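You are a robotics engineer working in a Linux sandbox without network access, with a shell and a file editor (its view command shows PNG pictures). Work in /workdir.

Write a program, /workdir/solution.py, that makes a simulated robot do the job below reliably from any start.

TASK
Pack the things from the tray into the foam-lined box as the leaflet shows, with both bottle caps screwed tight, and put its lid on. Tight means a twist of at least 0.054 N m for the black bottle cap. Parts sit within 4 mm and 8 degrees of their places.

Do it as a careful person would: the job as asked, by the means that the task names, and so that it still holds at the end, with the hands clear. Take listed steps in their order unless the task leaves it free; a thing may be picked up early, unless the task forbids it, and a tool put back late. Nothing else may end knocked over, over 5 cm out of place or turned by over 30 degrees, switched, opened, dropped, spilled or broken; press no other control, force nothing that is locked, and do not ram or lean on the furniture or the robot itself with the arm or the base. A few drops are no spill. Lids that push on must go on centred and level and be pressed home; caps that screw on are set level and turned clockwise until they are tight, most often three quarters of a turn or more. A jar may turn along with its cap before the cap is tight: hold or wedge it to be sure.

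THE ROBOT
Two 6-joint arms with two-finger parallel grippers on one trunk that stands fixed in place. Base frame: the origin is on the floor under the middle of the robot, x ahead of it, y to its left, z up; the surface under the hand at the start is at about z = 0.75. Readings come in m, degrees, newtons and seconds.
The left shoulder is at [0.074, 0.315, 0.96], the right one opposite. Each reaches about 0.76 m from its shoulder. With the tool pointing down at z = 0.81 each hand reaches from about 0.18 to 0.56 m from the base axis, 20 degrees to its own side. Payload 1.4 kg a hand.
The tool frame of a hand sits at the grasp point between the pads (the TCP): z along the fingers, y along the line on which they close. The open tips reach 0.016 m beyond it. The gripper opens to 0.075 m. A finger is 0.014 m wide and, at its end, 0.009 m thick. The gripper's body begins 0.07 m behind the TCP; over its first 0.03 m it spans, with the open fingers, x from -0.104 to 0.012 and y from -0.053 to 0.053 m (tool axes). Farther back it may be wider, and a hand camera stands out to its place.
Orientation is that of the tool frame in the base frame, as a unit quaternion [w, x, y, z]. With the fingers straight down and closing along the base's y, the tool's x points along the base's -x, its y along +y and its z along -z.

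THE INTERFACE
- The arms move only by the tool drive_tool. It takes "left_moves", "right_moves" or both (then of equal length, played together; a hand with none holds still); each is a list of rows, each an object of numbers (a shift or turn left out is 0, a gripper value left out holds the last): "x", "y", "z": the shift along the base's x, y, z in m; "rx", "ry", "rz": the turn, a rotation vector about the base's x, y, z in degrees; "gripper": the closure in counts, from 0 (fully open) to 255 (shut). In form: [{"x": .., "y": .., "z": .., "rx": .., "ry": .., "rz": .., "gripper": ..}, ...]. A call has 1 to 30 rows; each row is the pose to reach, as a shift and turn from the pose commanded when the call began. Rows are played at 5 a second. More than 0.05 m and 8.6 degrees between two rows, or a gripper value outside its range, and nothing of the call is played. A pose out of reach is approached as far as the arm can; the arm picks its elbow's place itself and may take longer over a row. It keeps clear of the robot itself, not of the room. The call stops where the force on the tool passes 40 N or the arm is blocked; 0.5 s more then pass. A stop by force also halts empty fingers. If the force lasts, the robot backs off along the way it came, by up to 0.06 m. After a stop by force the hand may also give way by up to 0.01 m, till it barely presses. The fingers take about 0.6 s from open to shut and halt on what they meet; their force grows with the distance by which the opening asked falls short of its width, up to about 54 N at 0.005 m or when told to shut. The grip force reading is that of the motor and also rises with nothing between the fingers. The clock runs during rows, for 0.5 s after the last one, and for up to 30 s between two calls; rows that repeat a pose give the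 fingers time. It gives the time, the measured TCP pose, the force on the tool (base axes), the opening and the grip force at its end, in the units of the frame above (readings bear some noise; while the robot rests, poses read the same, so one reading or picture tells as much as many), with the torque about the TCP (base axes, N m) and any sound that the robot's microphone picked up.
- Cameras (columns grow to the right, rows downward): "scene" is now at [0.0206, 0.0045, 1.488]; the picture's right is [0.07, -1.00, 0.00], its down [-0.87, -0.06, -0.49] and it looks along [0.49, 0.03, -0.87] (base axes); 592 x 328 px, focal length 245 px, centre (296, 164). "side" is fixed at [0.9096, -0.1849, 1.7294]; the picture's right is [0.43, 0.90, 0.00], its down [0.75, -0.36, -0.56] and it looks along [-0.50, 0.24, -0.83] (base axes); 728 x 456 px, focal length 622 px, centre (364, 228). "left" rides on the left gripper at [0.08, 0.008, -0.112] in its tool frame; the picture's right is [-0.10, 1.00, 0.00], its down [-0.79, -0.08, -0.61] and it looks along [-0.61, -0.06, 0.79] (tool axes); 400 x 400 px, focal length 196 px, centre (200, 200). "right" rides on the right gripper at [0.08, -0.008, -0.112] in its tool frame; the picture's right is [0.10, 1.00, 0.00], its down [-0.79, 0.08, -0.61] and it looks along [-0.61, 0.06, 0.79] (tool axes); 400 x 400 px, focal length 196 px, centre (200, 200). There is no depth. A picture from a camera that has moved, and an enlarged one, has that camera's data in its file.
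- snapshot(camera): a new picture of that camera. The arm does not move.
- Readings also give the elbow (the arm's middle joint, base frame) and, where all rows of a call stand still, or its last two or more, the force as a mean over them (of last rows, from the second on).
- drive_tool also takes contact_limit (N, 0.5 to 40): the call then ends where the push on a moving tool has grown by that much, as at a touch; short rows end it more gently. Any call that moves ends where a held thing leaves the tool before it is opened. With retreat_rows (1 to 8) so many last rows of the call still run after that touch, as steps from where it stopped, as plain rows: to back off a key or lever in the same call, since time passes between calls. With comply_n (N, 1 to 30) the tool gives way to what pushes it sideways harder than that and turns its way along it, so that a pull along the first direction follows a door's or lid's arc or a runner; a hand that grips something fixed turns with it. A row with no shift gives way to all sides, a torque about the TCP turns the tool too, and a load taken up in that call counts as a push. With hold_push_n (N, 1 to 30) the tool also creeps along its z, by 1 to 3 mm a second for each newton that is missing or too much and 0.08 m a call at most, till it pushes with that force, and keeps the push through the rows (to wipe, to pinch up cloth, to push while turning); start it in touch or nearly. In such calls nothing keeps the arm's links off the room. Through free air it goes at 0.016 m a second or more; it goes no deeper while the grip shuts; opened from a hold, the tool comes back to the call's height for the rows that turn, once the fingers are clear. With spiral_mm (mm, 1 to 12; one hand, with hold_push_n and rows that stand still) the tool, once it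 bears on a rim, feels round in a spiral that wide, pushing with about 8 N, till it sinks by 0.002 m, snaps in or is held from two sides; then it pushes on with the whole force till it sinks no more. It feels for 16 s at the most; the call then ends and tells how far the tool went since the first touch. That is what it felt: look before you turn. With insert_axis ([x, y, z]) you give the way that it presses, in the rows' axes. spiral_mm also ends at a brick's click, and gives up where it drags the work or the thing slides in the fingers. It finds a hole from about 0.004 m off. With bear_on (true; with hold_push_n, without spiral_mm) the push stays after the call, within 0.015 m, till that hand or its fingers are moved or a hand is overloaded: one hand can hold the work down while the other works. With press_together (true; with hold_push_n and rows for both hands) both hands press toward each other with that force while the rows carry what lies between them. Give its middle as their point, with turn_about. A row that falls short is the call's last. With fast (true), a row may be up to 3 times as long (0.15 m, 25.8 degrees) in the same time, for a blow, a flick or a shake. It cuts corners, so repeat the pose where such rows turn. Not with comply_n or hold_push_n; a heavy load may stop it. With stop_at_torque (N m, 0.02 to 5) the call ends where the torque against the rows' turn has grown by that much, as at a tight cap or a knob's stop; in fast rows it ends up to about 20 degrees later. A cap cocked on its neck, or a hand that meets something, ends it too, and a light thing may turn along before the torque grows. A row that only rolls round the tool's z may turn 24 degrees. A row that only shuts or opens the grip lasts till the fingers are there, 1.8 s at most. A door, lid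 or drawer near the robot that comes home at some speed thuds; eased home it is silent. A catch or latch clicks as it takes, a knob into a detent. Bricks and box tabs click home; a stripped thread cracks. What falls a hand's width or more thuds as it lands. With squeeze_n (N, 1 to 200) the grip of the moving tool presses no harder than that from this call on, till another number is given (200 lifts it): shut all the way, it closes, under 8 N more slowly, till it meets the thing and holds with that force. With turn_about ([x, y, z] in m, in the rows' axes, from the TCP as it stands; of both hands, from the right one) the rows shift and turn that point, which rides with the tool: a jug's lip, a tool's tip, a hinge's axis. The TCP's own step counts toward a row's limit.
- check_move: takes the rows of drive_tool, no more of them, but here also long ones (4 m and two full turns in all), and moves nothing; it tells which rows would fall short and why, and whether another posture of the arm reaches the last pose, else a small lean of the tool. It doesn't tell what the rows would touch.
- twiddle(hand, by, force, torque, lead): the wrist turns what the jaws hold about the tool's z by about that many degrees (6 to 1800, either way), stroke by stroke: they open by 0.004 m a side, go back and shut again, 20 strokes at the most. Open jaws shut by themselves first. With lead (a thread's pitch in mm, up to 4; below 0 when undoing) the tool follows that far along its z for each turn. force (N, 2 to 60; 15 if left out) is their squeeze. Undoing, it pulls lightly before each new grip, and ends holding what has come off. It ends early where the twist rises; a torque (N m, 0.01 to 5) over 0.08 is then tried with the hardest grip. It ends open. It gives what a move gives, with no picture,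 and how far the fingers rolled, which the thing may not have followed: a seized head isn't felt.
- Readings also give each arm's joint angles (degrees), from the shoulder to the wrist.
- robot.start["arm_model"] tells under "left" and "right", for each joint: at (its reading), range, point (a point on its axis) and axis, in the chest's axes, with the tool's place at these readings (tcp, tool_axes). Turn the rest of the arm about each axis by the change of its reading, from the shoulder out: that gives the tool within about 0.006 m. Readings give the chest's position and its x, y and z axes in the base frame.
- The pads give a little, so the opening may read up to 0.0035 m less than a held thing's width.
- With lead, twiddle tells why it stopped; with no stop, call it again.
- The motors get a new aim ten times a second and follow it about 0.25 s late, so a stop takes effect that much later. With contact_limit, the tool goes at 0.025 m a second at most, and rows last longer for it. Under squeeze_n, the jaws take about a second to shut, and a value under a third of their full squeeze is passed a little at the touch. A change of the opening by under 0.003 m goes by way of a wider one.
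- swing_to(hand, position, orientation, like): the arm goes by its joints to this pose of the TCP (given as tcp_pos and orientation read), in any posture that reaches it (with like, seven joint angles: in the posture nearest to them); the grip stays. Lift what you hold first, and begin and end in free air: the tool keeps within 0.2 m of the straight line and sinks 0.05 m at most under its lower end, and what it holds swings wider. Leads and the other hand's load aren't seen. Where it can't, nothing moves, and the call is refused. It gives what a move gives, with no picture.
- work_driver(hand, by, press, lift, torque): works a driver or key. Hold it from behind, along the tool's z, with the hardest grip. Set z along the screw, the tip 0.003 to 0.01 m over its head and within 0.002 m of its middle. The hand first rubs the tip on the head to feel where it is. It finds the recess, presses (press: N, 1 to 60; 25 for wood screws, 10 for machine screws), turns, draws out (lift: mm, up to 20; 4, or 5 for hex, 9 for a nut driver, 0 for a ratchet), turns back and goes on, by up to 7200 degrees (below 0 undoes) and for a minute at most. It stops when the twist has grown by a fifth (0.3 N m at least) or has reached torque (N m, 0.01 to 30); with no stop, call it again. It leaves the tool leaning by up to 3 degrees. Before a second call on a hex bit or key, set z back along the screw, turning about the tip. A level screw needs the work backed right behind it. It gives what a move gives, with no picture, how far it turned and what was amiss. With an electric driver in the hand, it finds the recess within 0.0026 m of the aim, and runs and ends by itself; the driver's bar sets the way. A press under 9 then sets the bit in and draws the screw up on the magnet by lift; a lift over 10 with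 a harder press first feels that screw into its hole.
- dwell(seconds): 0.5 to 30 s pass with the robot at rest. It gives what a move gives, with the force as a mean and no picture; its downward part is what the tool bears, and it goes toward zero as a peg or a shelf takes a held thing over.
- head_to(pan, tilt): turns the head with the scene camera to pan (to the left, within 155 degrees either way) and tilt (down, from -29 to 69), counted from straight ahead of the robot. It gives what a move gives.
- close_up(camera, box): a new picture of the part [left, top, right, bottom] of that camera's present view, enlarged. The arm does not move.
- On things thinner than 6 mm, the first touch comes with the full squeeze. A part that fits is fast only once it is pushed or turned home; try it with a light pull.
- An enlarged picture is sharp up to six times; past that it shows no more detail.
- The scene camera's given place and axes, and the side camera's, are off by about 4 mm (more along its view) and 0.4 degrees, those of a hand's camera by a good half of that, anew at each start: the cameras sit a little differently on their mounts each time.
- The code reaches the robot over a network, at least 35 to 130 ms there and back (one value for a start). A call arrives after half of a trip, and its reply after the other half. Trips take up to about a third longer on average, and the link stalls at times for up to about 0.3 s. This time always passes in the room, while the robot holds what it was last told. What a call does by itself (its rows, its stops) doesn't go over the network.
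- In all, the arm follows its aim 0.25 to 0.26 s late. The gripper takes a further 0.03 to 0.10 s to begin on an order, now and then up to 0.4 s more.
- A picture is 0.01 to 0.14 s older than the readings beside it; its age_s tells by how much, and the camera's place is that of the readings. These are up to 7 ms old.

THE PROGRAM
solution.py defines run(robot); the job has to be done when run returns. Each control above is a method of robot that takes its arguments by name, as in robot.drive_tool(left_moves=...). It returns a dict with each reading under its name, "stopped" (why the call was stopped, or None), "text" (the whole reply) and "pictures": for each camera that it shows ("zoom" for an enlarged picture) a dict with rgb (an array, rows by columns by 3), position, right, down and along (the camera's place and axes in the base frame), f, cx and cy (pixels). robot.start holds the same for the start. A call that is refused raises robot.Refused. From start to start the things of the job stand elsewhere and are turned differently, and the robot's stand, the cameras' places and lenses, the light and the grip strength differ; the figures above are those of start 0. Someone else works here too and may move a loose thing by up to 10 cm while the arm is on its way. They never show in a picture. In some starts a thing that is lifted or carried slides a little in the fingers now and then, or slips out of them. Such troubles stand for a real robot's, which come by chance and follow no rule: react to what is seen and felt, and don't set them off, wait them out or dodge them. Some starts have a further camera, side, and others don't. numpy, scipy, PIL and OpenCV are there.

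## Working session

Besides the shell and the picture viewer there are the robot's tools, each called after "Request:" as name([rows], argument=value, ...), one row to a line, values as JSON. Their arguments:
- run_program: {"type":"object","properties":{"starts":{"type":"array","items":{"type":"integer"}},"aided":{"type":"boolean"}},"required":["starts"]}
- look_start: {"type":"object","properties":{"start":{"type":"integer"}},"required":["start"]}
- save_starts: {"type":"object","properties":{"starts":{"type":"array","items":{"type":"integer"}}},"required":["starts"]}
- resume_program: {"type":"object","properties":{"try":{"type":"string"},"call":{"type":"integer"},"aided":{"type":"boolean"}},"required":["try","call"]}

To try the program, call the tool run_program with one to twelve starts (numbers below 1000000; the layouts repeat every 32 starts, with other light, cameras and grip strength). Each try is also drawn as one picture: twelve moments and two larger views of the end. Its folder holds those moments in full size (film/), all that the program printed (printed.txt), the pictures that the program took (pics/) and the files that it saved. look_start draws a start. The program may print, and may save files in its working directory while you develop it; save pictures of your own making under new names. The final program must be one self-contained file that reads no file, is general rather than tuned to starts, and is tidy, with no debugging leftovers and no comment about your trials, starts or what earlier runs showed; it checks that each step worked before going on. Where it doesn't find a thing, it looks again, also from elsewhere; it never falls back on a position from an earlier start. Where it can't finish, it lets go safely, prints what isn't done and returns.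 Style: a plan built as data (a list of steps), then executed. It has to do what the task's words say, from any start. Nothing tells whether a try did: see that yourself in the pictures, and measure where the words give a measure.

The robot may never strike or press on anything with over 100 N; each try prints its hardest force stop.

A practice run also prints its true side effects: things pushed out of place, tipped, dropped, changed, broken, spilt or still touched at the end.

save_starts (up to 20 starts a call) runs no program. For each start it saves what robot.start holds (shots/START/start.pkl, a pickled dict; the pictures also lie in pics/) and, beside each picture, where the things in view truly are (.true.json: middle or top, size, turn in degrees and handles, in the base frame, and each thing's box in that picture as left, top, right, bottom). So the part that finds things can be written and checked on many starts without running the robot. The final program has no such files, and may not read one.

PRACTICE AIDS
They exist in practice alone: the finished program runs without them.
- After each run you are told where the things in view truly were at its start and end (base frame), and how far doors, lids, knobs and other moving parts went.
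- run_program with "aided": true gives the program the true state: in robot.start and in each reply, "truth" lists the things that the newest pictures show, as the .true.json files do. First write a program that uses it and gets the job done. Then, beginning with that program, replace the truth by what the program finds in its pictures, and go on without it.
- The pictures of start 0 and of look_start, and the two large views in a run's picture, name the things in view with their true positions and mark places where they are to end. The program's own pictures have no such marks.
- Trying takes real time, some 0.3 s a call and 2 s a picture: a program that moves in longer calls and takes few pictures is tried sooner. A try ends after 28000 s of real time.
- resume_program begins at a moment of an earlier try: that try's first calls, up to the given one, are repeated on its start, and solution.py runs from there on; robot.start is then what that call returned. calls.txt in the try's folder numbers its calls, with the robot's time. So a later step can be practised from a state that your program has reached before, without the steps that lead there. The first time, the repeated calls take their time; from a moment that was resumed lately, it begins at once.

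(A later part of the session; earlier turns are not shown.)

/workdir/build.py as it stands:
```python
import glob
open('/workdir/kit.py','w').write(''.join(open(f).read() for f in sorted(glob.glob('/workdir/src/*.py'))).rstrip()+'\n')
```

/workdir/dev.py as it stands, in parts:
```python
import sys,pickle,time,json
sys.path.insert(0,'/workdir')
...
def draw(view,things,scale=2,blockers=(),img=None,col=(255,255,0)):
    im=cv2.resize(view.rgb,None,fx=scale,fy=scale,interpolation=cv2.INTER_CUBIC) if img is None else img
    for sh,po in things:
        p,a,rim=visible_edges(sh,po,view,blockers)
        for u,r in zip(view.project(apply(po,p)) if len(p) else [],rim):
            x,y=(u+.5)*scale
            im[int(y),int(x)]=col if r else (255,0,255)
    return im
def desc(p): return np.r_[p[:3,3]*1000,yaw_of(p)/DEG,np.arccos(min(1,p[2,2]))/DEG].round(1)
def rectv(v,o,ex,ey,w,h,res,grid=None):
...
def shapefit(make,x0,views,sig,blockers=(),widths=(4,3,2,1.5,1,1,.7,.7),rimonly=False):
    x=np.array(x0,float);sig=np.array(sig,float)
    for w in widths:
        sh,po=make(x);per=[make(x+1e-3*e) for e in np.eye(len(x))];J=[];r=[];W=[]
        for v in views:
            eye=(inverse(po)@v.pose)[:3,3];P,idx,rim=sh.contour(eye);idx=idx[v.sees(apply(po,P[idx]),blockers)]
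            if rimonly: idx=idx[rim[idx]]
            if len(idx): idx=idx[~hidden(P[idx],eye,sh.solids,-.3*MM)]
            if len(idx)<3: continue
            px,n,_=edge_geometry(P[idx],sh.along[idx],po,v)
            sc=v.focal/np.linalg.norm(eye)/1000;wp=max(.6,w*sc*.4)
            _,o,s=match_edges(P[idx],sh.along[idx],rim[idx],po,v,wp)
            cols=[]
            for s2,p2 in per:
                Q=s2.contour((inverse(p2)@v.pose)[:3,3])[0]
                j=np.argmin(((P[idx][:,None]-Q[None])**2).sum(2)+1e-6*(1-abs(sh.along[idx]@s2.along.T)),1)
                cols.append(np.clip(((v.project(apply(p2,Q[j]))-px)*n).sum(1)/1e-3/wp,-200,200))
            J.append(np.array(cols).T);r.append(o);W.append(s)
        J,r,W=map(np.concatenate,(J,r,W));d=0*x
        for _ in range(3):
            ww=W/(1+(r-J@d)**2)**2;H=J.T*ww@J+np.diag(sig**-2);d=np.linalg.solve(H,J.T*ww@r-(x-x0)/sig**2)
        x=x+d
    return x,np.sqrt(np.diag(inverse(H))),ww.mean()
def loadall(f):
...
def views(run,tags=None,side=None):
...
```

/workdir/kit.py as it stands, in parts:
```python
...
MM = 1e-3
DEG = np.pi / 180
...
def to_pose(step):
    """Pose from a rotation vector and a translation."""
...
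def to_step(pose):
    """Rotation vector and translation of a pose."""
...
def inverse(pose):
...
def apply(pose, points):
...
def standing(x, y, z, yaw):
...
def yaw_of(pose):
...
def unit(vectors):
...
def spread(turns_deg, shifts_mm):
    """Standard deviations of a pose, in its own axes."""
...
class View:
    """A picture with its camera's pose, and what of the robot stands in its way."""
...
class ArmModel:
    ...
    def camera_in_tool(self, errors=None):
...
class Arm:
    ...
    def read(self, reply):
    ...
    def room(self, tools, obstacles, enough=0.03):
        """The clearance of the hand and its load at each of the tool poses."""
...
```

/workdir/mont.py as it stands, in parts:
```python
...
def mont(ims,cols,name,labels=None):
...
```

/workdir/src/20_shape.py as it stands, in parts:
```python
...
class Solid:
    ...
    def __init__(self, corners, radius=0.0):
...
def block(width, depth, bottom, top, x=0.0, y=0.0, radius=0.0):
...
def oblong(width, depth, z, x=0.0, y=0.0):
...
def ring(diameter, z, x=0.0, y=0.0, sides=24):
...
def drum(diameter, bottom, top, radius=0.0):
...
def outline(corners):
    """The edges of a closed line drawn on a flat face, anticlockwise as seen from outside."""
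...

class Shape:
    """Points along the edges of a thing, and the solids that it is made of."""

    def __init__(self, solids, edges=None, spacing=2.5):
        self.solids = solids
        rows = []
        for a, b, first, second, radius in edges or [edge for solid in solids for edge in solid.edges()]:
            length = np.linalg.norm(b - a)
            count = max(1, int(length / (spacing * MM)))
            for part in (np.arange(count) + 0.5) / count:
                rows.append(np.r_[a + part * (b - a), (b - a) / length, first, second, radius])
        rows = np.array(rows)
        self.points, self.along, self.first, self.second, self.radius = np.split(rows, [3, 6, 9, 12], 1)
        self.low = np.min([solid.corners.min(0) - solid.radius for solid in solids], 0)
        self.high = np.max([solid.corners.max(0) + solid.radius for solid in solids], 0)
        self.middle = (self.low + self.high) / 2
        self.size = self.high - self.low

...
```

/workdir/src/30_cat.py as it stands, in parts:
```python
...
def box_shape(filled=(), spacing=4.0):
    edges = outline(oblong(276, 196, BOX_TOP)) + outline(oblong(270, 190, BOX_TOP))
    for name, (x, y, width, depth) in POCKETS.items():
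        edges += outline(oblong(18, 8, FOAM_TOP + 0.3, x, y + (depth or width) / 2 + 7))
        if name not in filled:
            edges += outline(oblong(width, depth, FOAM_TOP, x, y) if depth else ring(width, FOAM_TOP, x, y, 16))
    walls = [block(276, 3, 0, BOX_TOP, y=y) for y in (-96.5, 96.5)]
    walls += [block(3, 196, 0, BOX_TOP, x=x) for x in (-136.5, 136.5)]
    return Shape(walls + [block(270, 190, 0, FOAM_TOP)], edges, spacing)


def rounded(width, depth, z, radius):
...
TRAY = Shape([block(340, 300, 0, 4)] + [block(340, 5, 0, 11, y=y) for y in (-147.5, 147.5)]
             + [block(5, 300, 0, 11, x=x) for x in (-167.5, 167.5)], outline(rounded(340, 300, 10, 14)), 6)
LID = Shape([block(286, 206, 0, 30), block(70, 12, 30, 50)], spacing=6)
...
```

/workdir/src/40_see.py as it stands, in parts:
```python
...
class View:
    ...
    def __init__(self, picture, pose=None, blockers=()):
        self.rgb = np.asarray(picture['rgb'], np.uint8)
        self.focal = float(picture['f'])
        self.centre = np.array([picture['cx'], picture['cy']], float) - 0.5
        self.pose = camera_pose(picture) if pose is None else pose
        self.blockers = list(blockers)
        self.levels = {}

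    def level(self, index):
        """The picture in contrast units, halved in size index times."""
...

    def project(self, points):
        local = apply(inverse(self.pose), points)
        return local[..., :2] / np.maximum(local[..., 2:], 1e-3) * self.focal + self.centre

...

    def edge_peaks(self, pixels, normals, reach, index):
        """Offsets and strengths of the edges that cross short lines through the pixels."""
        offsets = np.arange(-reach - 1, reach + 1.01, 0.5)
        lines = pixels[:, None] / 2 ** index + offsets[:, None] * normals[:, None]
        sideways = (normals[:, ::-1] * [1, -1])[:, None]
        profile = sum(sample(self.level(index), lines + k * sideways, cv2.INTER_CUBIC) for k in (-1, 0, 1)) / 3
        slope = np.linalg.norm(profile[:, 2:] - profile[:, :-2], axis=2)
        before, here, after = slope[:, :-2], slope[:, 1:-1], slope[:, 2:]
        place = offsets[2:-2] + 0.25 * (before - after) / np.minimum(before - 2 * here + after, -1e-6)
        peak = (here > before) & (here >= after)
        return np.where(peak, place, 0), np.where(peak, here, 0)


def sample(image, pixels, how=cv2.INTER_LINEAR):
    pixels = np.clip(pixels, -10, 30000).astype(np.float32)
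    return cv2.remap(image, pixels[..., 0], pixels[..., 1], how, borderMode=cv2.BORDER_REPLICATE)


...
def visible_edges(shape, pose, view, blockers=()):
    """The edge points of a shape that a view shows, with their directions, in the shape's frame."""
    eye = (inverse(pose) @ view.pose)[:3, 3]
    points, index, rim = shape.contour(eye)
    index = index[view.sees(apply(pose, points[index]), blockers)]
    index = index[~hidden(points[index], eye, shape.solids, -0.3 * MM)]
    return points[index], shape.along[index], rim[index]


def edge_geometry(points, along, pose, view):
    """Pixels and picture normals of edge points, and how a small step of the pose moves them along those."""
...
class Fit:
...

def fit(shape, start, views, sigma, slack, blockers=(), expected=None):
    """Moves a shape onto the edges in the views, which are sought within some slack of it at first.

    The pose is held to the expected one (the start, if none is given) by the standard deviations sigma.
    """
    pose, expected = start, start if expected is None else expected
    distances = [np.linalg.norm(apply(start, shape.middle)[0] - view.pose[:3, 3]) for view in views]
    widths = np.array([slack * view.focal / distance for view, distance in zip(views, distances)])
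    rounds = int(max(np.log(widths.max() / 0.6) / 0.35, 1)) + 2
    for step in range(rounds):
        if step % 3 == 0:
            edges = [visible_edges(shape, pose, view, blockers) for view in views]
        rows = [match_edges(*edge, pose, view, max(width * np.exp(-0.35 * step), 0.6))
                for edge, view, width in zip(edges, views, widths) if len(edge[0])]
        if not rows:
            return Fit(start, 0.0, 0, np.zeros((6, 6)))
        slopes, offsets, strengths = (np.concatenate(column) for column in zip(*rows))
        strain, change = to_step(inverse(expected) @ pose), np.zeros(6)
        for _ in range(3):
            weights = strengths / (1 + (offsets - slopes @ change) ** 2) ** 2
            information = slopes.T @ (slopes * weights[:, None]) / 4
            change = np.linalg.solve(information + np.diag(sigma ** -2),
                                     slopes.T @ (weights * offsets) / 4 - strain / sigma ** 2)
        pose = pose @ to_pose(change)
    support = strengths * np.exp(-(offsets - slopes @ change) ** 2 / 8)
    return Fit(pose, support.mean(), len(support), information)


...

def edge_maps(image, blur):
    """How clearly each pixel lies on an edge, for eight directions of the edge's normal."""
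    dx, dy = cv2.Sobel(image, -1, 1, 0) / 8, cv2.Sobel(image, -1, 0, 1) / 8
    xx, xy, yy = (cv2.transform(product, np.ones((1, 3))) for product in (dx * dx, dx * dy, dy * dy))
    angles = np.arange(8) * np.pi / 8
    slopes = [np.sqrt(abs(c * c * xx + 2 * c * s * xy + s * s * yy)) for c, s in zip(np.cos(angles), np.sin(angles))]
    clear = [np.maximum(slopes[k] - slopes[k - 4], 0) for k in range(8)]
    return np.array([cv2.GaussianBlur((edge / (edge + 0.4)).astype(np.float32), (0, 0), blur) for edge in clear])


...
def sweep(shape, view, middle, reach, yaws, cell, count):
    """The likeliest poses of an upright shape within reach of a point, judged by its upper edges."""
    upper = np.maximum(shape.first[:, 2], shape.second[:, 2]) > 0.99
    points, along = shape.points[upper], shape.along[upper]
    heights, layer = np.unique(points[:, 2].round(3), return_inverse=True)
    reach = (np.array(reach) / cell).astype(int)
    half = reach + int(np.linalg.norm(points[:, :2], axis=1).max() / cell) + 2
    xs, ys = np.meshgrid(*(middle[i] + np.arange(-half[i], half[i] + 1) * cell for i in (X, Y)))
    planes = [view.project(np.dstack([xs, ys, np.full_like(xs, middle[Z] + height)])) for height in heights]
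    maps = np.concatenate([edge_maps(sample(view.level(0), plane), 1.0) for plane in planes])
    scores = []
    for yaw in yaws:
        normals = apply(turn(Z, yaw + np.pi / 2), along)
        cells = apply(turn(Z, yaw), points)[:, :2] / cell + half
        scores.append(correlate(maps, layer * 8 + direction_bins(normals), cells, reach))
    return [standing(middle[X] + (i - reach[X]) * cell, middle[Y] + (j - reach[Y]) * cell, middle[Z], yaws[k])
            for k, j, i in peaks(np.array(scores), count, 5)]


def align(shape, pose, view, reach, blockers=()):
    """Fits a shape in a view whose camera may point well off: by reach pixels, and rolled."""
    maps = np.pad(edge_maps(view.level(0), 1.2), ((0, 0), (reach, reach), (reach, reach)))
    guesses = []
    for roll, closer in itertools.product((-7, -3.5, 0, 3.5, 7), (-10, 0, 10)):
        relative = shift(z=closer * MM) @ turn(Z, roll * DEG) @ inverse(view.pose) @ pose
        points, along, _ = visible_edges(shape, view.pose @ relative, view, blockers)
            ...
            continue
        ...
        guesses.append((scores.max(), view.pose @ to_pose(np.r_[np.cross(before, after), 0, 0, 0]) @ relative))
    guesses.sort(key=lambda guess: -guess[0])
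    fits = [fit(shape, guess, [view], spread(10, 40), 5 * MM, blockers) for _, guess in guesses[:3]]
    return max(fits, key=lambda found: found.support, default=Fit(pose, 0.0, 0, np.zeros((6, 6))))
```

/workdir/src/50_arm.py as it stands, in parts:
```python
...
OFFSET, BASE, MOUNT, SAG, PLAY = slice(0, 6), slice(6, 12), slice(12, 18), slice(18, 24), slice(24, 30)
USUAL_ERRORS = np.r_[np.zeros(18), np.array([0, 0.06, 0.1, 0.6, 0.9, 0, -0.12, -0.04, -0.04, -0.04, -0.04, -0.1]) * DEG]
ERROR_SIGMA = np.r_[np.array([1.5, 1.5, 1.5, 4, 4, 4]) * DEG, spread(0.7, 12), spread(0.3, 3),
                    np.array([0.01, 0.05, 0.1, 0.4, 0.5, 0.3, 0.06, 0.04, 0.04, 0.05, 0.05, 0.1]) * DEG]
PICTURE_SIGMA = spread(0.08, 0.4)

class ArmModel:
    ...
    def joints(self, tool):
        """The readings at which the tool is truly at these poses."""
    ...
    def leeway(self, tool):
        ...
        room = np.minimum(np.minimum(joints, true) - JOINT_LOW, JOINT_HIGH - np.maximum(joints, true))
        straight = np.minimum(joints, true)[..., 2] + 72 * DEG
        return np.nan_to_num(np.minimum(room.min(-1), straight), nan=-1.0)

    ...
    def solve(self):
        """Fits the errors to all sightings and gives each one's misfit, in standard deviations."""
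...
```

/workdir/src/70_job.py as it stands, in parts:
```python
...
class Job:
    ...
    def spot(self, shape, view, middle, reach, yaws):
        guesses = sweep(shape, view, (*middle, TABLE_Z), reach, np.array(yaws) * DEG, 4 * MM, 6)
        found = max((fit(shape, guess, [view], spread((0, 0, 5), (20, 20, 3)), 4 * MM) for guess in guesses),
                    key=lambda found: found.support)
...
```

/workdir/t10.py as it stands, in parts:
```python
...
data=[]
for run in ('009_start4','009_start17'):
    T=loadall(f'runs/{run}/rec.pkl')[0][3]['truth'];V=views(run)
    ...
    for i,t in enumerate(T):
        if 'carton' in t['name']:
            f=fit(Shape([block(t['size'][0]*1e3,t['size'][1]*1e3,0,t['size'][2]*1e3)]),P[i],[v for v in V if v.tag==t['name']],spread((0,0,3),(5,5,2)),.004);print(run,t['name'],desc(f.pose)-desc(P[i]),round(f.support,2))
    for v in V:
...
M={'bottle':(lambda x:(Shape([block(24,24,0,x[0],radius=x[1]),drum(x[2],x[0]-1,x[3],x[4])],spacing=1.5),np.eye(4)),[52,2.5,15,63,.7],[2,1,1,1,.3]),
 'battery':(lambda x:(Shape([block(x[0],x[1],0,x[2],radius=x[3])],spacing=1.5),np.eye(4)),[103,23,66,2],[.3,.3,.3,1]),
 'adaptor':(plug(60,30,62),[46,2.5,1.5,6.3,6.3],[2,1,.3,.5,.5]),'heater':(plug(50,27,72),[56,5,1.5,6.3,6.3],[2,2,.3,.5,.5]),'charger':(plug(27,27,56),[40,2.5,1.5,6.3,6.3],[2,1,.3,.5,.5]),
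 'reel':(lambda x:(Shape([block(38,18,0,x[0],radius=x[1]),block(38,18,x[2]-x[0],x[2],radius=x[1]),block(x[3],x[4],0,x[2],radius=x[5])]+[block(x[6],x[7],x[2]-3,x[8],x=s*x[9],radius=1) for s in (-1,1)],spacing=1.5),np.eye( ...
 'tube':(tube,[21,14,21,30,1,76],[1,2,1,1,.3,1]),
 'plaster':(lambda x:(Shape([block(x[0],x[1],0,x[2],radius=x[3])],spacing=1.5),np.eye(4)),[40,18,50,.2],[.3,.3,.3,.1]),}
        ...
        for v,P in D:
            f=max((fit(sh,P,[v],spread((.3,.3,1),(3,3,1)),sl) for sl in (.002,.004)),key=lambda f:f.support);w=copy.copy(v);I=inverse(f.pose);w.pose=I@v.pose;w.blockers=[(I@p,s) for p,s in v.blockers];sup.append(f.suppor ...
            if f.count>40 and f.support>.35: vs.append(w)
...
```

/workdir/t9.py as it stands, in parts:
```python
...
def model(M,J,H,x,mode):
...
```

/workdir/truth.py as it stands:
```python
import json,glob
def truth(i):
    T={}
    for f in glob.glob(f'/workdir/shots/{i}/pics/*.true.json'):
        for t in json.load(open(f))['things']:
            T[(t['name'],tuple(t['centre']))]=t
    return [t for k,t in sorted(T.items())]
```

View /workdir/v/a.png

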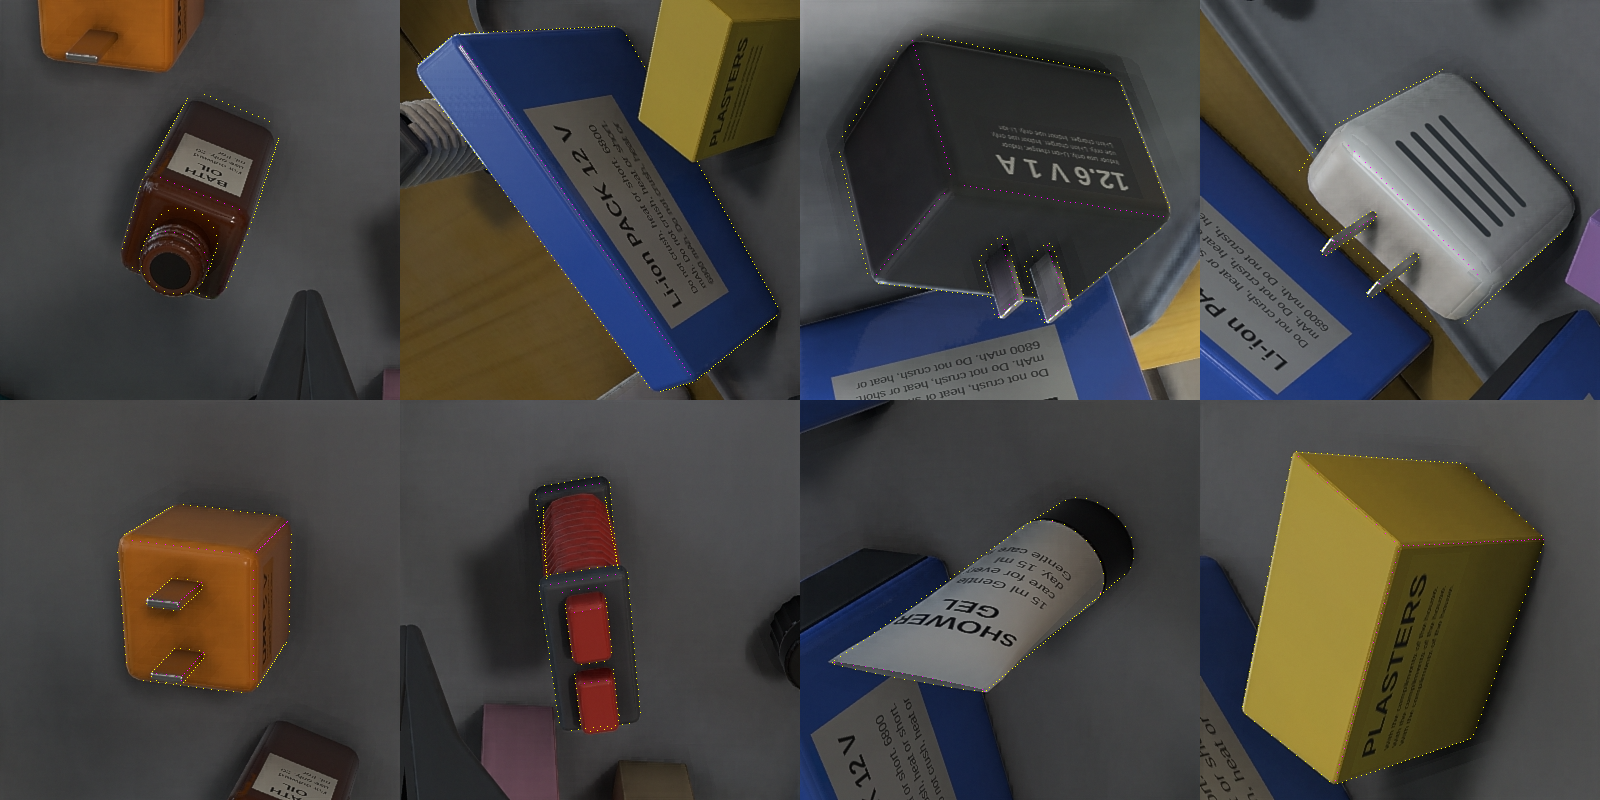

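```bash
cd /workdir && python - <<'EOF'
s=open('src/40_see.py').read()
a=s.index('    def edge_peaks');b=s.index('def sample(')
s=s[:a]+'''    def edge_peaks(self, pixels, normals, reach):
        """Offsets and strengths of the edges that cross short lines through the pixels."""
        offsets = np.arange(-reach - 1, reach + 1.01, 0.5)
        lines = pixels[:, None] + offsets[:, None] * normals[:, None]
        sideways = (normals[:, ::-1] * [1, -1])[:, None] * (1.0 if self.focal < 500 else 2.0)
        profile = sum(sample(self.contrast, lines + k * sideways, cv2.INTER_CUBIC) for k in (-1, 0, 1)) / 3
        slope = np.linalg.norm(profile[:, 2:] - profile[:, :-2], axis=2)
        before, here, after = slope[:, :-2], slope[:, 1:-1], slope[:, 2:]
        place = offsets[2:-2] + 0.25 * (before - after) / np.minimum(before - 2 * here + after, -1e-6)
        peak = (here > before) & (here >= after)
        return np.where(peak, place, 0), np.where(peak, here ** 2 / (here ** 2 + 0.15), 0)


'''+s[b:]
a=s.index('        self.levels = {}');b=s.index('    def project')
s=s[:a]+'''        self.contrast = 8 * np.log(cv2.GaussianBlur(self.rgb.astype(np.float32), (0, 0), 0.6) + 50)

'''+s[b:]
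s=s.replace('view.level(0)','view.contrast')
s=s.replace('''    return points[index], shape.along[index], rim[index]
''','''    sharp = rim[index] | (shape.radius[index, 0] < 1 * MM)
    return points[index], shape.along[index], np.where(sharp, 1.0, 0.3)
''').replace("with their directions, in the shape's frame","with their directions (both in its frame) and worth")
a=s.index('def fit(');b=s.index('def edge_maps')
s=s[:a]+'''def pixels_per_metre(shape, pose, view):
    return view.focal / np.linalg.norm(apply(pose, shape.middle)[0] - view.pose[:3, 3])


def refine(shape, start, views, sigma, slack, blockers=(), expected=None, grain=0.1 * MM):
    """Moves a shape onto the nearest edges in the views, sought within some slack at first and a grain at last.

    The pose is held to the expected one (the start, if none is given) by the standard deviations sigma.
    """
    pose, expected = start, start if expected is None else expected
    scales = [pixels_per_metre(shape, start, view) for view in views]
    edges = [visible_edges(shape, pose, view, blockers) for view in views]
    if not any(len(worth) for _, _, worth in edges):
        return Fit(start, 0.0, 0, np.zeros((6, 6)))
    finest = max(grain, 0.6 / max(scales))
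    for width in [*np.geomspace(max(slack, finest), finest, 2 + int(2.5 * np.log(max(slack / finest, 1)))), finest]:
        rows = [match_edges(*edge, pose, view, max(width * scale, 0.6))
                for edge, view, scale in zip(edges, views, scales) if len(edge[0])]
        slopes, offsets, strengths, worth = (np.concatenate(column) for column in zip(*rows))
        strain, change = to_step(inverse(expected) @ pose), np.zeros(6)
        for _ in range(3):
            weights = worth * strengths / (1 + (offsets - slopes @ change) ** 2) ** 2 / 4
            information = slopes.T * weights @ slopes
            change = np.linalg.solve(information + np.diag(sigma ** -2), slopes.T * weights @ offsets - strain / sigma ** 2)
        pose = pose @ to_pose(change)
    support = np.average(strengths * np.exp(-(offsets - slopes @ change) ** 2 / 8), weights=worth)
    return Fit(pose, support, len(worth), information)


def match_edges(points, along, worth, pose, view, width):
    """For each edge point the likeliest edge within about width pixels, in units of that width."""
    pixels, normals, slopes = edge_geometry(points, along, pose, view)
    offsets, strengths = view.edge_peaks(pixels, normals, int(2 * width + 1.5))
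    best = np.arange(len(pixels)), (strengths * np.exp(-offsets ** 2 / (2 * (width + 0.5) ** 2))).argmax(1)
    return slopes / width, offsets[best] / width, strengths[best], worth


def fit(shape, expected, views, sigma, blockers=(), grain=0.1 * MM, tries=3):
    """The pose that suits the views best, of those that lie within a few sigma of the expected one."""
    bins, rows = 49, []
    for view in views:
        points, along, worth = visible_edges(shape, expected, view, blockers)
        if len(points):
            pick = slice(None, None, 1 + len(points) * len(views) // 300)
            pixels, normals, slopes = edge_geometry(points[pick], along[pick], expected, view)
            reach = int(np.clip(3 * np.linalg.norm(slopes * sigma, axis=1).max(), 6, 120))
            offsets, strengths = view.edge_peaks(pixels, normals, reach)
            cell, profiles = 2 * reach / (bins - 1), np.zeros((len(pixels), bins), np.float32)
            np.maximum.at(profiles, (np.arange(len(pixels))[:, None], np.rint(offsets / cell).astype(int) + bins // 2),
                          strengths * worth[pick, None])
            rows.append((slopes * sigma / cell, profiles))
    if not rows:
        return Fit(expected, 0.0, 0, np.zeros((6, 6)))
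    slopes, profiles = (np.concatenate(column) for column in zip(*rows))
    random = np.random.default_rng(0)
    steps = 1.2 * random.standard_normal((1500, 6))
    for blur, jitter in ((1.6, 0.3), (1.0, 0.15), (0.6, 0.0)):
        bumps = np.max([np.roll(profiles, k, 1) * np.exp(-k * k / (2 * blur ** 2)) for k in range(-3, 4)], 0)
        bumps = bumps - 0.5 * bumps.mean(1, keepdims=True)
        index = np.rint(steps @ slopes.T).astype(int).clip(-(bins // 2), bins // 2) + bins // 2
        score = bumps[np.arange(len(bumps)), index].mean(1) - 0.004 * (steps ** 2).sum(1)
        steps = steps[np.argsort(-score)[:100]]
        steps = np.repeat(steps, 10, 0) + jitter * random.standard_normal((1000, 6)) if jitter else steps
    found = []
    while len(steps) and len(found) < tries:
        slack = np.linalg.norm(sigma * np.r_[[np.linalg.norm(shape.size) / 2] * 3, 1, 1, 1]) / 8
        found.append(refine(shape, expected @ to_pose(steps[0] * sigma), views, sigma, slack, blockers, expected, grain))
        steps = steps[np.sqrt((((steps - steps[0]) @ slopes.T) ** 2).mean(1)) > 1.2]
    return max(found, key=lambda one: one.support - 0.004 * ((to_step(inverse(expected) @ one.pose) / sigma) ** 2).sum())


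'''+s[b:]
s=s.replace("fits = [fit(shape, guess, [view], spread(10, 40), 5 * MM, blockers) for _, guess in guesses[:3]]","fits = [refine(shape, guess, [view], spread(10, 40), 5 * MM, blockers) for _, guess in guesses[:3]]")
s=s.replace("    guesses.sort(key=lambda guess: -guess[0])\n","    guesses.sort(key=lambda guess: -guess[0])\n")
open('src/40_see.py','w').write(s)
s=open('src/70_job.py').read().replace("max((fit(shape, guess","max((refine(shape, guess");open('src/70_job.py','w').write(s)
s=open('src/50_arm.py').read()
a=s.index('USUAL_ERRORS');b=s.index('PICTURE_SIGMA')
s=s[:a]+'''USUAL_ERRORS = np.r_[np.zeros(7), -0.7, np.zeros(10), 0, 0.05, 0.1, 0.45, 1.05, 0,
                     -0.12, -0.05, -0.03, -0.03, -0.04, -0.08] * DEG
ERROR_SIGMA = np.r_[np.array([0.7, 0.7, 1, 4, 3, 4]) * DEG, spread(0.4, (15, 6, 6)), spread(0.25, 2.5),
                    np.array([0.01, 0.04, 0.06, 0.25, 0.25, 0.1, 0.04, 0.02, 0.03, 0.03, 0.04, 0.06]) * DEG]
'''+s[b:]
s=s.replace("        straight = np.minimum(joints, true)[..., 2] + 72 * DEG\n        return np.nan_to_num(np.minimum(room.min(-1), straight), nan=-1.0)",
"        unstraight, off_body = np.minimum(joints, true)[..., 2] + 72 * DEG, joints[..., 1] + 32 * DEG\n        return np.nan_to_num(np.min([room.min(-1), unstraight, off_body], 0), nan=-1.0)")
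open('src/50_arm.py','w').write(s)
s=open('dev.py').read().replace("match_edges(P[idx],sh.along[idx],rim[idx],po,v,wp)","match_edges(P[idx],sh.along[idx],rim[idx],po,v,wp)[:3]").replace("col if r else","col if r>.5 else");open('dev.py','w').write(s)
s=open('t10.py').read()
s=s.replace("spread((0,0,3),(5,5,2)),.004)","spread((0,0,2),(3,3,1)),grain=.0005)")
s=s.replace("max((fit(sh,P,[v],spread((.3,.3,1),(3,3,1)),sl) for sl in (.002,.004)),key=lambda f:f.support)","fit(sh,P,[v],spread((.3,.3,1),(2.5,2.5,1)))")
s=s.replace("[21,14,21,30,1,76]","[21.6,17,21.7,30,1.3,76]").replace("[5,1.5,54,34,15,3,13,7,60,8]","[5,1.5,54,34,15,2.5,13,8,60,8.6]")
open('t10.py','w').write(s)
EOF
python build.py; time python t10.py | tail -8
```

```text
bottle 15 [51.9  2.6 14.1 62.5  0.7] [0.65 0.66 0.61 0.46 0.5  0.48 0.57 0.49 0.77 0.64 0.65 0.55 0.63 0.64 0.73]
battery 2 [103.3  22.5  66.1   1.9] [0.91 0.89]
adaptor 2 [45.9  2.7  0.7  6.7  6.5] [0.73 0.71]
heater 3 [57.3  5.1  1.5  7.   6.4] [0.47 0.62 0.37]
charger 9 [40.1  2.6  1.3  5.6  6.4] [0.81 0.87 0.85 0.73 0.85 0.85 0.86 0.8  0.74]
reel 10 [ 4.8  1.6 53.9 35.1 15.1  3.  13.8  8.1 59.9  9. ] [0.74 0.75 0.8  0.75 0.68 0.78 0.71 0.78 0.72 0.76]
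tube 11 [21.6 16.9 21.7 29.9  1.3 76. ] [0.81 0.64 0.59 0.74 0.72 0.72 0.59 0.73 0.56 0.6  0.71]
plaster 6 [39.9 18.  50.   0.2] [0.84 0.72 0.88 0.84 0.9  0.83]
real	0m57.781s
user	1m29.415s
sys	0m2.382s
```

View /workdir/v/a.png

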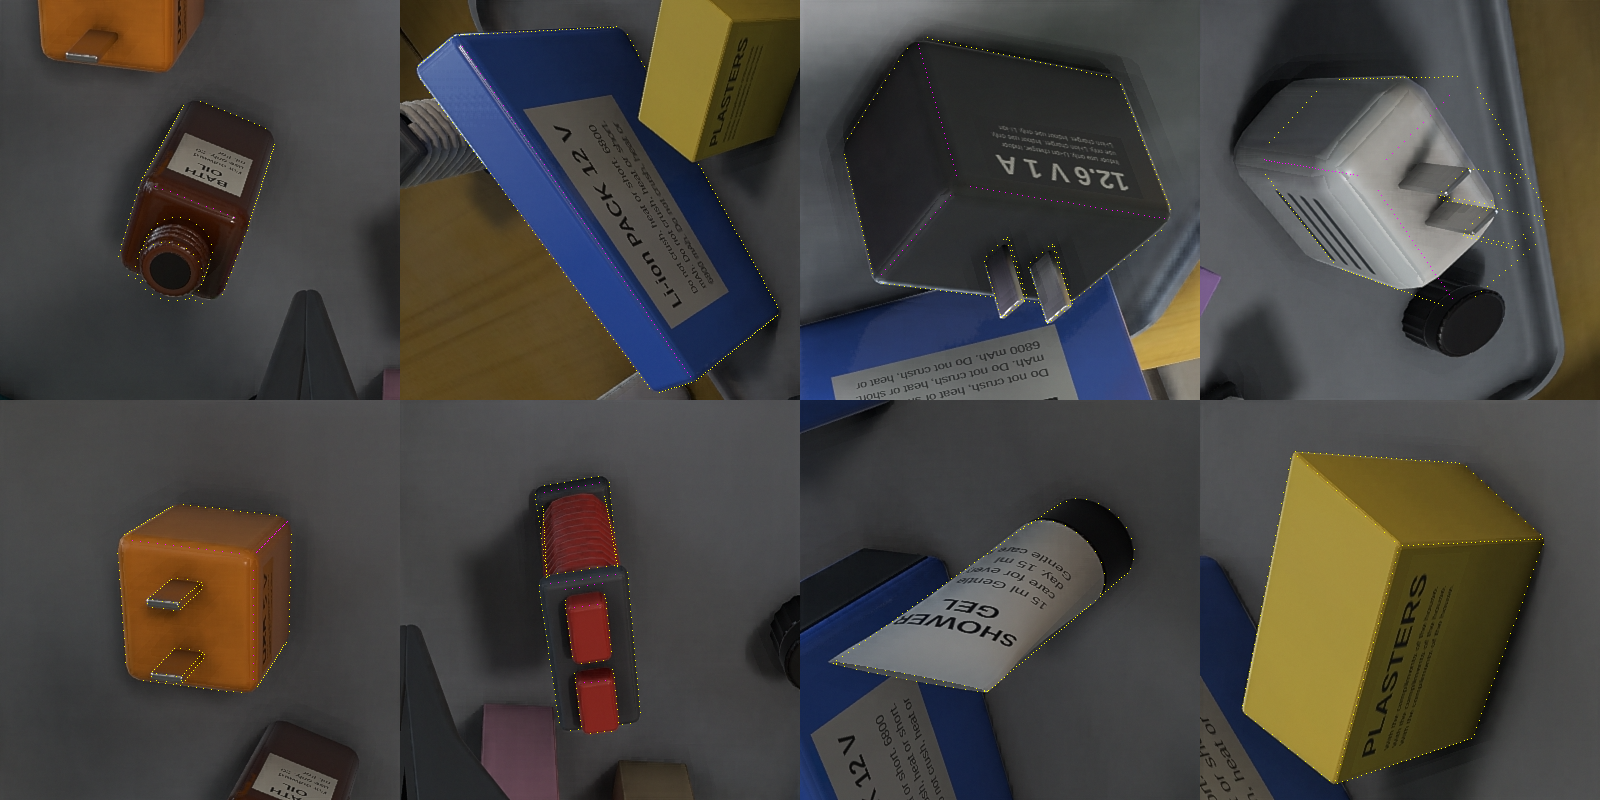

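```bash
cd /workdir && sed -i 's/^import sys,pickle,time,json$/import os;os.environ["OPENBLAS_NUM_THREADS"]="1"\nimport sys,pickle,time,json/' dev.py && cat > t11.py <<'EOF'
exec(open('t10.py').read().split("ims=[]")[0].replace("if 'carton' in t['name']","if 0"))
M['heater']=(M['heater'][0],[56,6,1.4,6.3,6.4],0)
ims=[];lab=[]
for name,k in (('teal','bottle'),('brown','bottle'),('battery','battery'),('heater','heater'),('adaptor','adaptor'),('charger','charger')):
    sh=M[k][0](np.array(M[k][1],float))[0];F=[]
    for v,P in data:
        if name in v.tag:
            f=fit(sh,P,[v],spread((.3,.3,1),(4,4,1)));F.append((v,f.pose));
            if k=='heater': print(f.support,desc(inverse(P)@f.pose))
    for n in ((0,-1,0),(0,1,0),(1,0,0),(-1,0,0)):
        n=np.array(n);sc=[unit((inverse(P)@v.pose)[:3,3]-sh.middle)@n for v,P in F];v,P=F[np.argmax(sc)]
        o=apply(P,sh.middle+n*sh.size/2)[0]
        im=rectv(v,o,P[:3,:3]@np.cross((0,0,1),n),-P[:3,2],200,200,.0004 if k!='battery' else .0006,.01)
        ims.append(im*(max(sc)>.1));lab.append(f'{name} {n} {max(sc):.1f}')
mont([i.astype(np.uint8) for i in ims],8,'v/a.png',lab)
EOF
python t11.py; ls runs/004_start7/pics | tail -12
```

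```text
0.49023805083930966 [ 0.3 -0.6 -0.6  0.6  0.1]
0.6627851611904403 [ 3.2 -1.7  0.2  0.5  0.4]
0.42605204788134715 [ 3.4 -0.5 -0.3  0.8  0.4]
015_zoom.json
015_zoom.png
016_zoom.json
016_zoom.png
017_zoom.json
017_zoom.png
018_zoom.json
018_zoom.png
019_zoom.json
019_zoom.png
020_zoom.json
020_zoom.png
```

View /workdir/v/a.png

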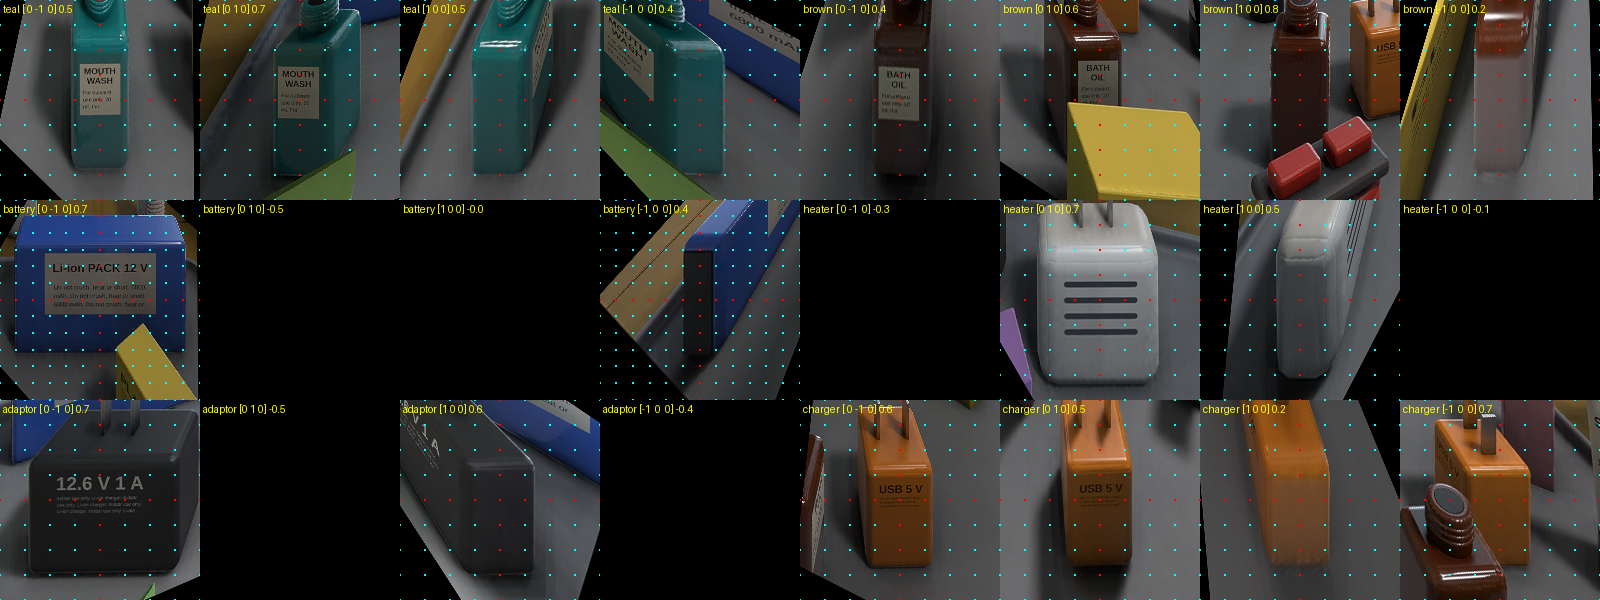

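```bash
cd /workdir && python - <<'EOF'
s=open('src/20_shape.py').read()
s=s.replace('''    def __init__(self, solids, edges=None, spacing=2.5):
        self.solids = solids
        rows = []
        for a, b, first, second, radius in edges or [edge for solid in solids for edge in solid.edges()]:''','''    def __init__(self, solids, marks=(), spacing=2.0, bare=True):
        self.solids = solids
        rows = []
        for a, b, first, second, radius in [*marks, *(edge for solid in solids if bare for edge in solid.edges())]:''')
s=s.replace('''"""Points along the edges of a thing, and the solids that it is made of."""''','''"""The solids of a thing, with points along its marks and, if bare, along the solids' own edges."""''')
s=s.replace('''class Shape:''','''def labels(width, bottom, top, depth):
    """The outlines of a label on the front face and of one on the back face."""
    return [edge for side in (-1, 1)
            for edge in outline([(-side * x, side * depth / 2, z)
                                 for x, z, _ in oblong(width, top - bottom, 0, y=(top + bottom) / 2)])]


class Shape:''')
open('src/20_shape.py','w').write(s)
s=open('src/30_cat.py').read()
s=s.replace("edges, spacing)","edges, spacing, bare=False)").replace("outline(rounded(340, 300, 10, 14)), 6)","outline(rounded(340, 300, 10, 14)), 6, bare=False)")
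open('src/30_cat.py','w').write(s)
EOF
python build.py; cat > t11.py <<'EOF'
exec(open('t10.py').read().split("M={")[0].replace("if 'carton' in t['name']","if 0"))
I4=np.eye(4)
M={'bottle':(lambda x:(Shape([block(24,24,0,x[0],radius=x[1]),drum(x[2],x[0]-1,x[3],.7)],outline(ring(x[4],x[3]))+labels(x[5],x[6],x[7],24),1.5),I4),[52,2.6,14.3,63,10.3,16,24.5,45.5],[.5,.5,1,.3,1,1,1,1]),
 'battery':(lambda x:(Shape([block(103,23,0,66,radius=x[3])],labels(x[0],x[1],x[2],23),1.5),I4),[66,24.5,61,2],[1,1,1,1]),
 'heater':(lambda x:(Shape([block(50,27,0,x[0],radius=x[1])]+[block(1.4,6.3,55,72,x=s*6.4) for s in (-1,1)],[e for k in range(4) for e in labels(x[2],x[3]+k*x[4],x[3]+k*x[4]+x[5],27)],1.5),I4),[56,6,29,22,6.4,2.2],[.5,1,1,1,.3,.3])}
ims=[]
for k,(make,x,sig) in M.items():
    D=[d for d in data if k in d[0].tag];x=np.array(x,float)
    for it in range(3):
        sh=make(x)[0];vs=[];sup=[]
        for v,P in D:
            f=fit(sh,P,[v],spread((.3,.3,1),(3,3,1)));w=copy.copy(v);I=inverse(f.pose);w.pose=I@v.pose;w.blockers=[(I@p,s) for p,s in v.blockers];sup.append(f.support)
            if f.count>40 and f.support>.35: vs.append(w)
        x,sd,q=shapefit(make,x,vs,sig,widths=(2,1,.7) if it==0 else (1,.7))
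    print(k,len(vs),x.round(1),np.round(sup,2))
    for v in vs[-2:]: ims.append(draw(v,[make(x)],1))
for run in ('009_start4','009_start17'):
    j=pickle.load(open(f'runs/{run}/job.pkl','rb'));V=views(run,['lid']);bl=[(j.box,j.box_shape.solids)]
    make=lambda x:(Shape([block(x[0],x[1],0,x[2]),block(x[6],x[7],x[2]-1,x[2]+x[8]),block(x[9],x[10],x[2]-5,x[2]+x[11],radius=x[12])],spacing=3),standing(x[3]/1e3,x[4]/1e3,.75,x[5]*DEG))
    x=[286,206,30,*(j.lid[:2,3]*1e3),yaw_of(j.lid)/DEG,64,24,1,40,14,14,3]
    sh,P=make(x);f=fit(sh,P,V[::2],spread((0,0,2),(6,6,2)),bl,.001);x[3:6]=[*(f.pose[:2,3]*1e3),yaw_of(f.pose)/DEG]
    x,sd,q=shapefit(make,x,V,[3,3,3,3,3,1,5,3,.3,4,2,3,1],bl,widths=(10,8,6,5,4,3,2,1.5,1,1));print(x.round(1),q)
    ims.append(draw(V[3],[make(x)],1))
mont(ims,4,'v/a.png')
EOF
python t11.py
```

```text
bottle 15 [51.8  2.9 14.  62.8 10.3 16.2 25.3 45.6] [0.7  0.72 0.6  0.56 0.57 0.58 0.59 0.48 0.75 0.64 0.63 0.59 0.61 0.7  0.73]
battery 2 [66.4 24.5 61.2  2.4] [0.9  0.94]
heater 3 [56.1  6.1 28.4 22.1  6.3  2.1] [0.66 0.79 0.66]
[ 283.7  203.9   29.   426.7 -431.6  -90.6   71.3   25.7    0.9   44.1   14.2   17.9    3.8] 0.5673468804726006
[ 285.8  205.7   27.8  317.6 -437.1  -97.9   71.8   26.3    1.1   43.5   13.6   18.1    2.3] 0.5745402849971724
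```

View /workdir/v/a.png

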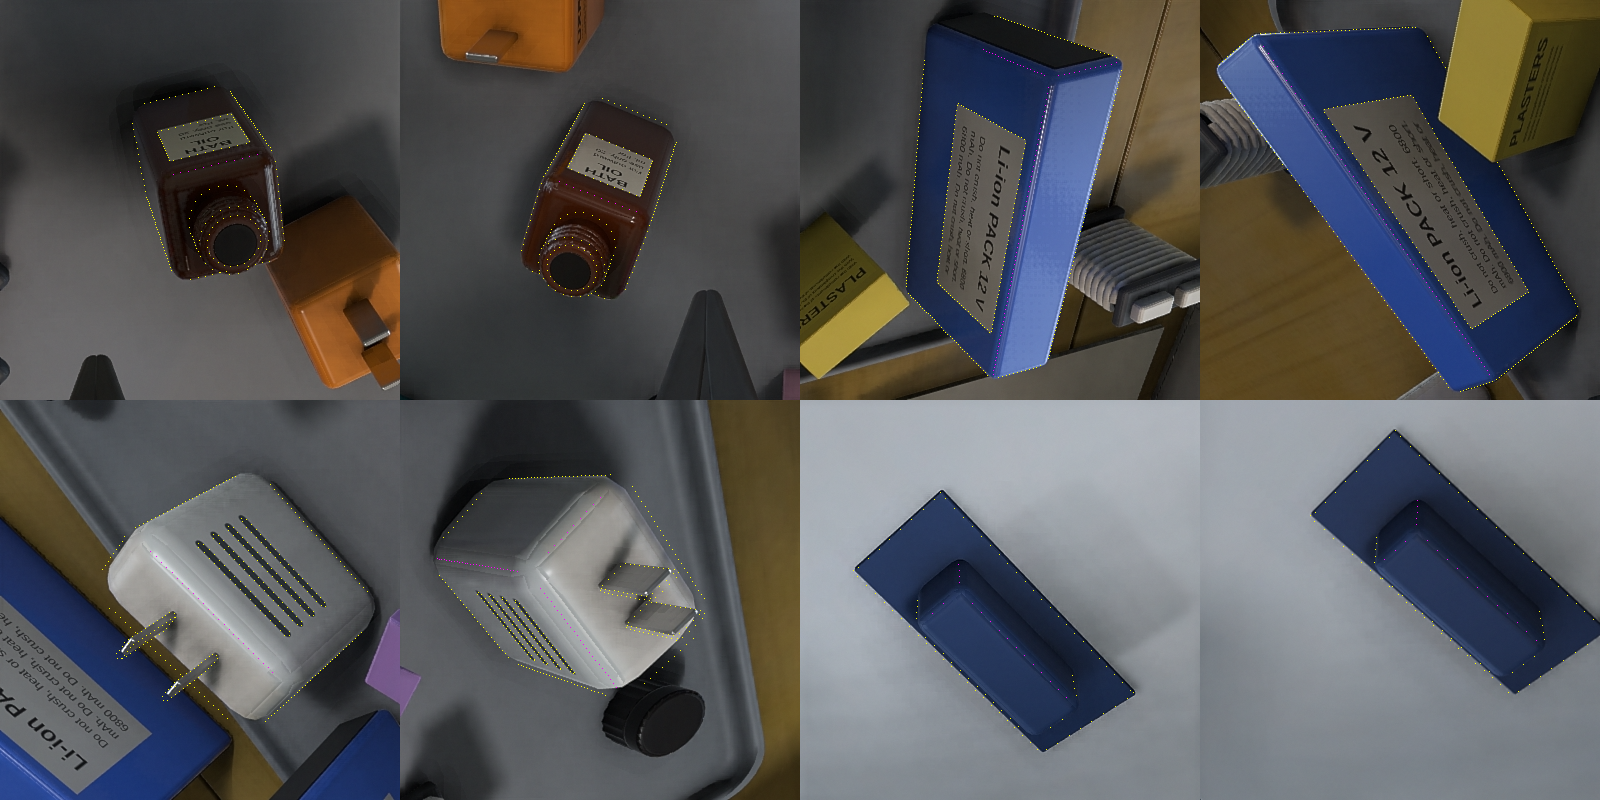

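```bash
cd /workdir && cat > t12.py <<'EOF'
from dev import *
ims=[]
for run in ('009_start4','009_start17'):
    j=pickle.load(open(f'runs/{run}/job.pkl','rb'));rec=loadall(f'runs/{run}/rec.pkl');files=sorted(f for f in glob.glob(f'runs/{run}/pics/*.png') if '/000_' not in f)
    P=[(n,k,r) for n,name,k,r in rec[1:] if r.get('pictures')];o=[]
    for (n,k,r),f in zip(P,files):
        if k.get('box')==[100,100,300,300]:
            h=k['camera'];pic=dict(r['pictures']['zoom'],rgb=np.array(Image.open(f).convert('RGB')));op=rec[n-1][3][h+'_opening']
            v=View(pic,j.arms[h].model.camera_in_tool());v.op=op;o.append(v)
    v=o[2];im=rectv(v,(.007,0,-.02),(0,1,0),(0,0,-1),400,400,.00025,.01);ims.append(im)
    v=o[6];im=rectv(v,(.007,0,-.02),(0,1,0),(0,0,-1),400,400,.00025,.01);ims.append(im)
    v=o[0];im=rectv(v,(-.02,v.op/2*(1 if h=='left' else 1),-.02),(1,0,0),(0,0,-1),400,400,.00025,.01);ims.append(im)
    H=views(run,['hand']);T=pickle.load(open(f'runs/{run}/hand0.pkl','rb'))
    ims.append(rectv(H[2],apply(T,(0,.02,0))[0],T[:3,0],-T[:3,2],400,400,.0002,.01))
    print([round(v.op*1e3,1) for v in o])
mont([np.clip((i/255.)**.6*255,0,255).astype(np.uint8) for i in ims],4,'v/a.png')
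EOF
python t12.py
```

```text
[75.2, 49.9, 24.9, 0.0, 74.7, 49.3, 24.6, 0.0]
[75.0, 49.8, 24.8, 0.2, 75.4, 49.9, 24.7, 0.1]
```

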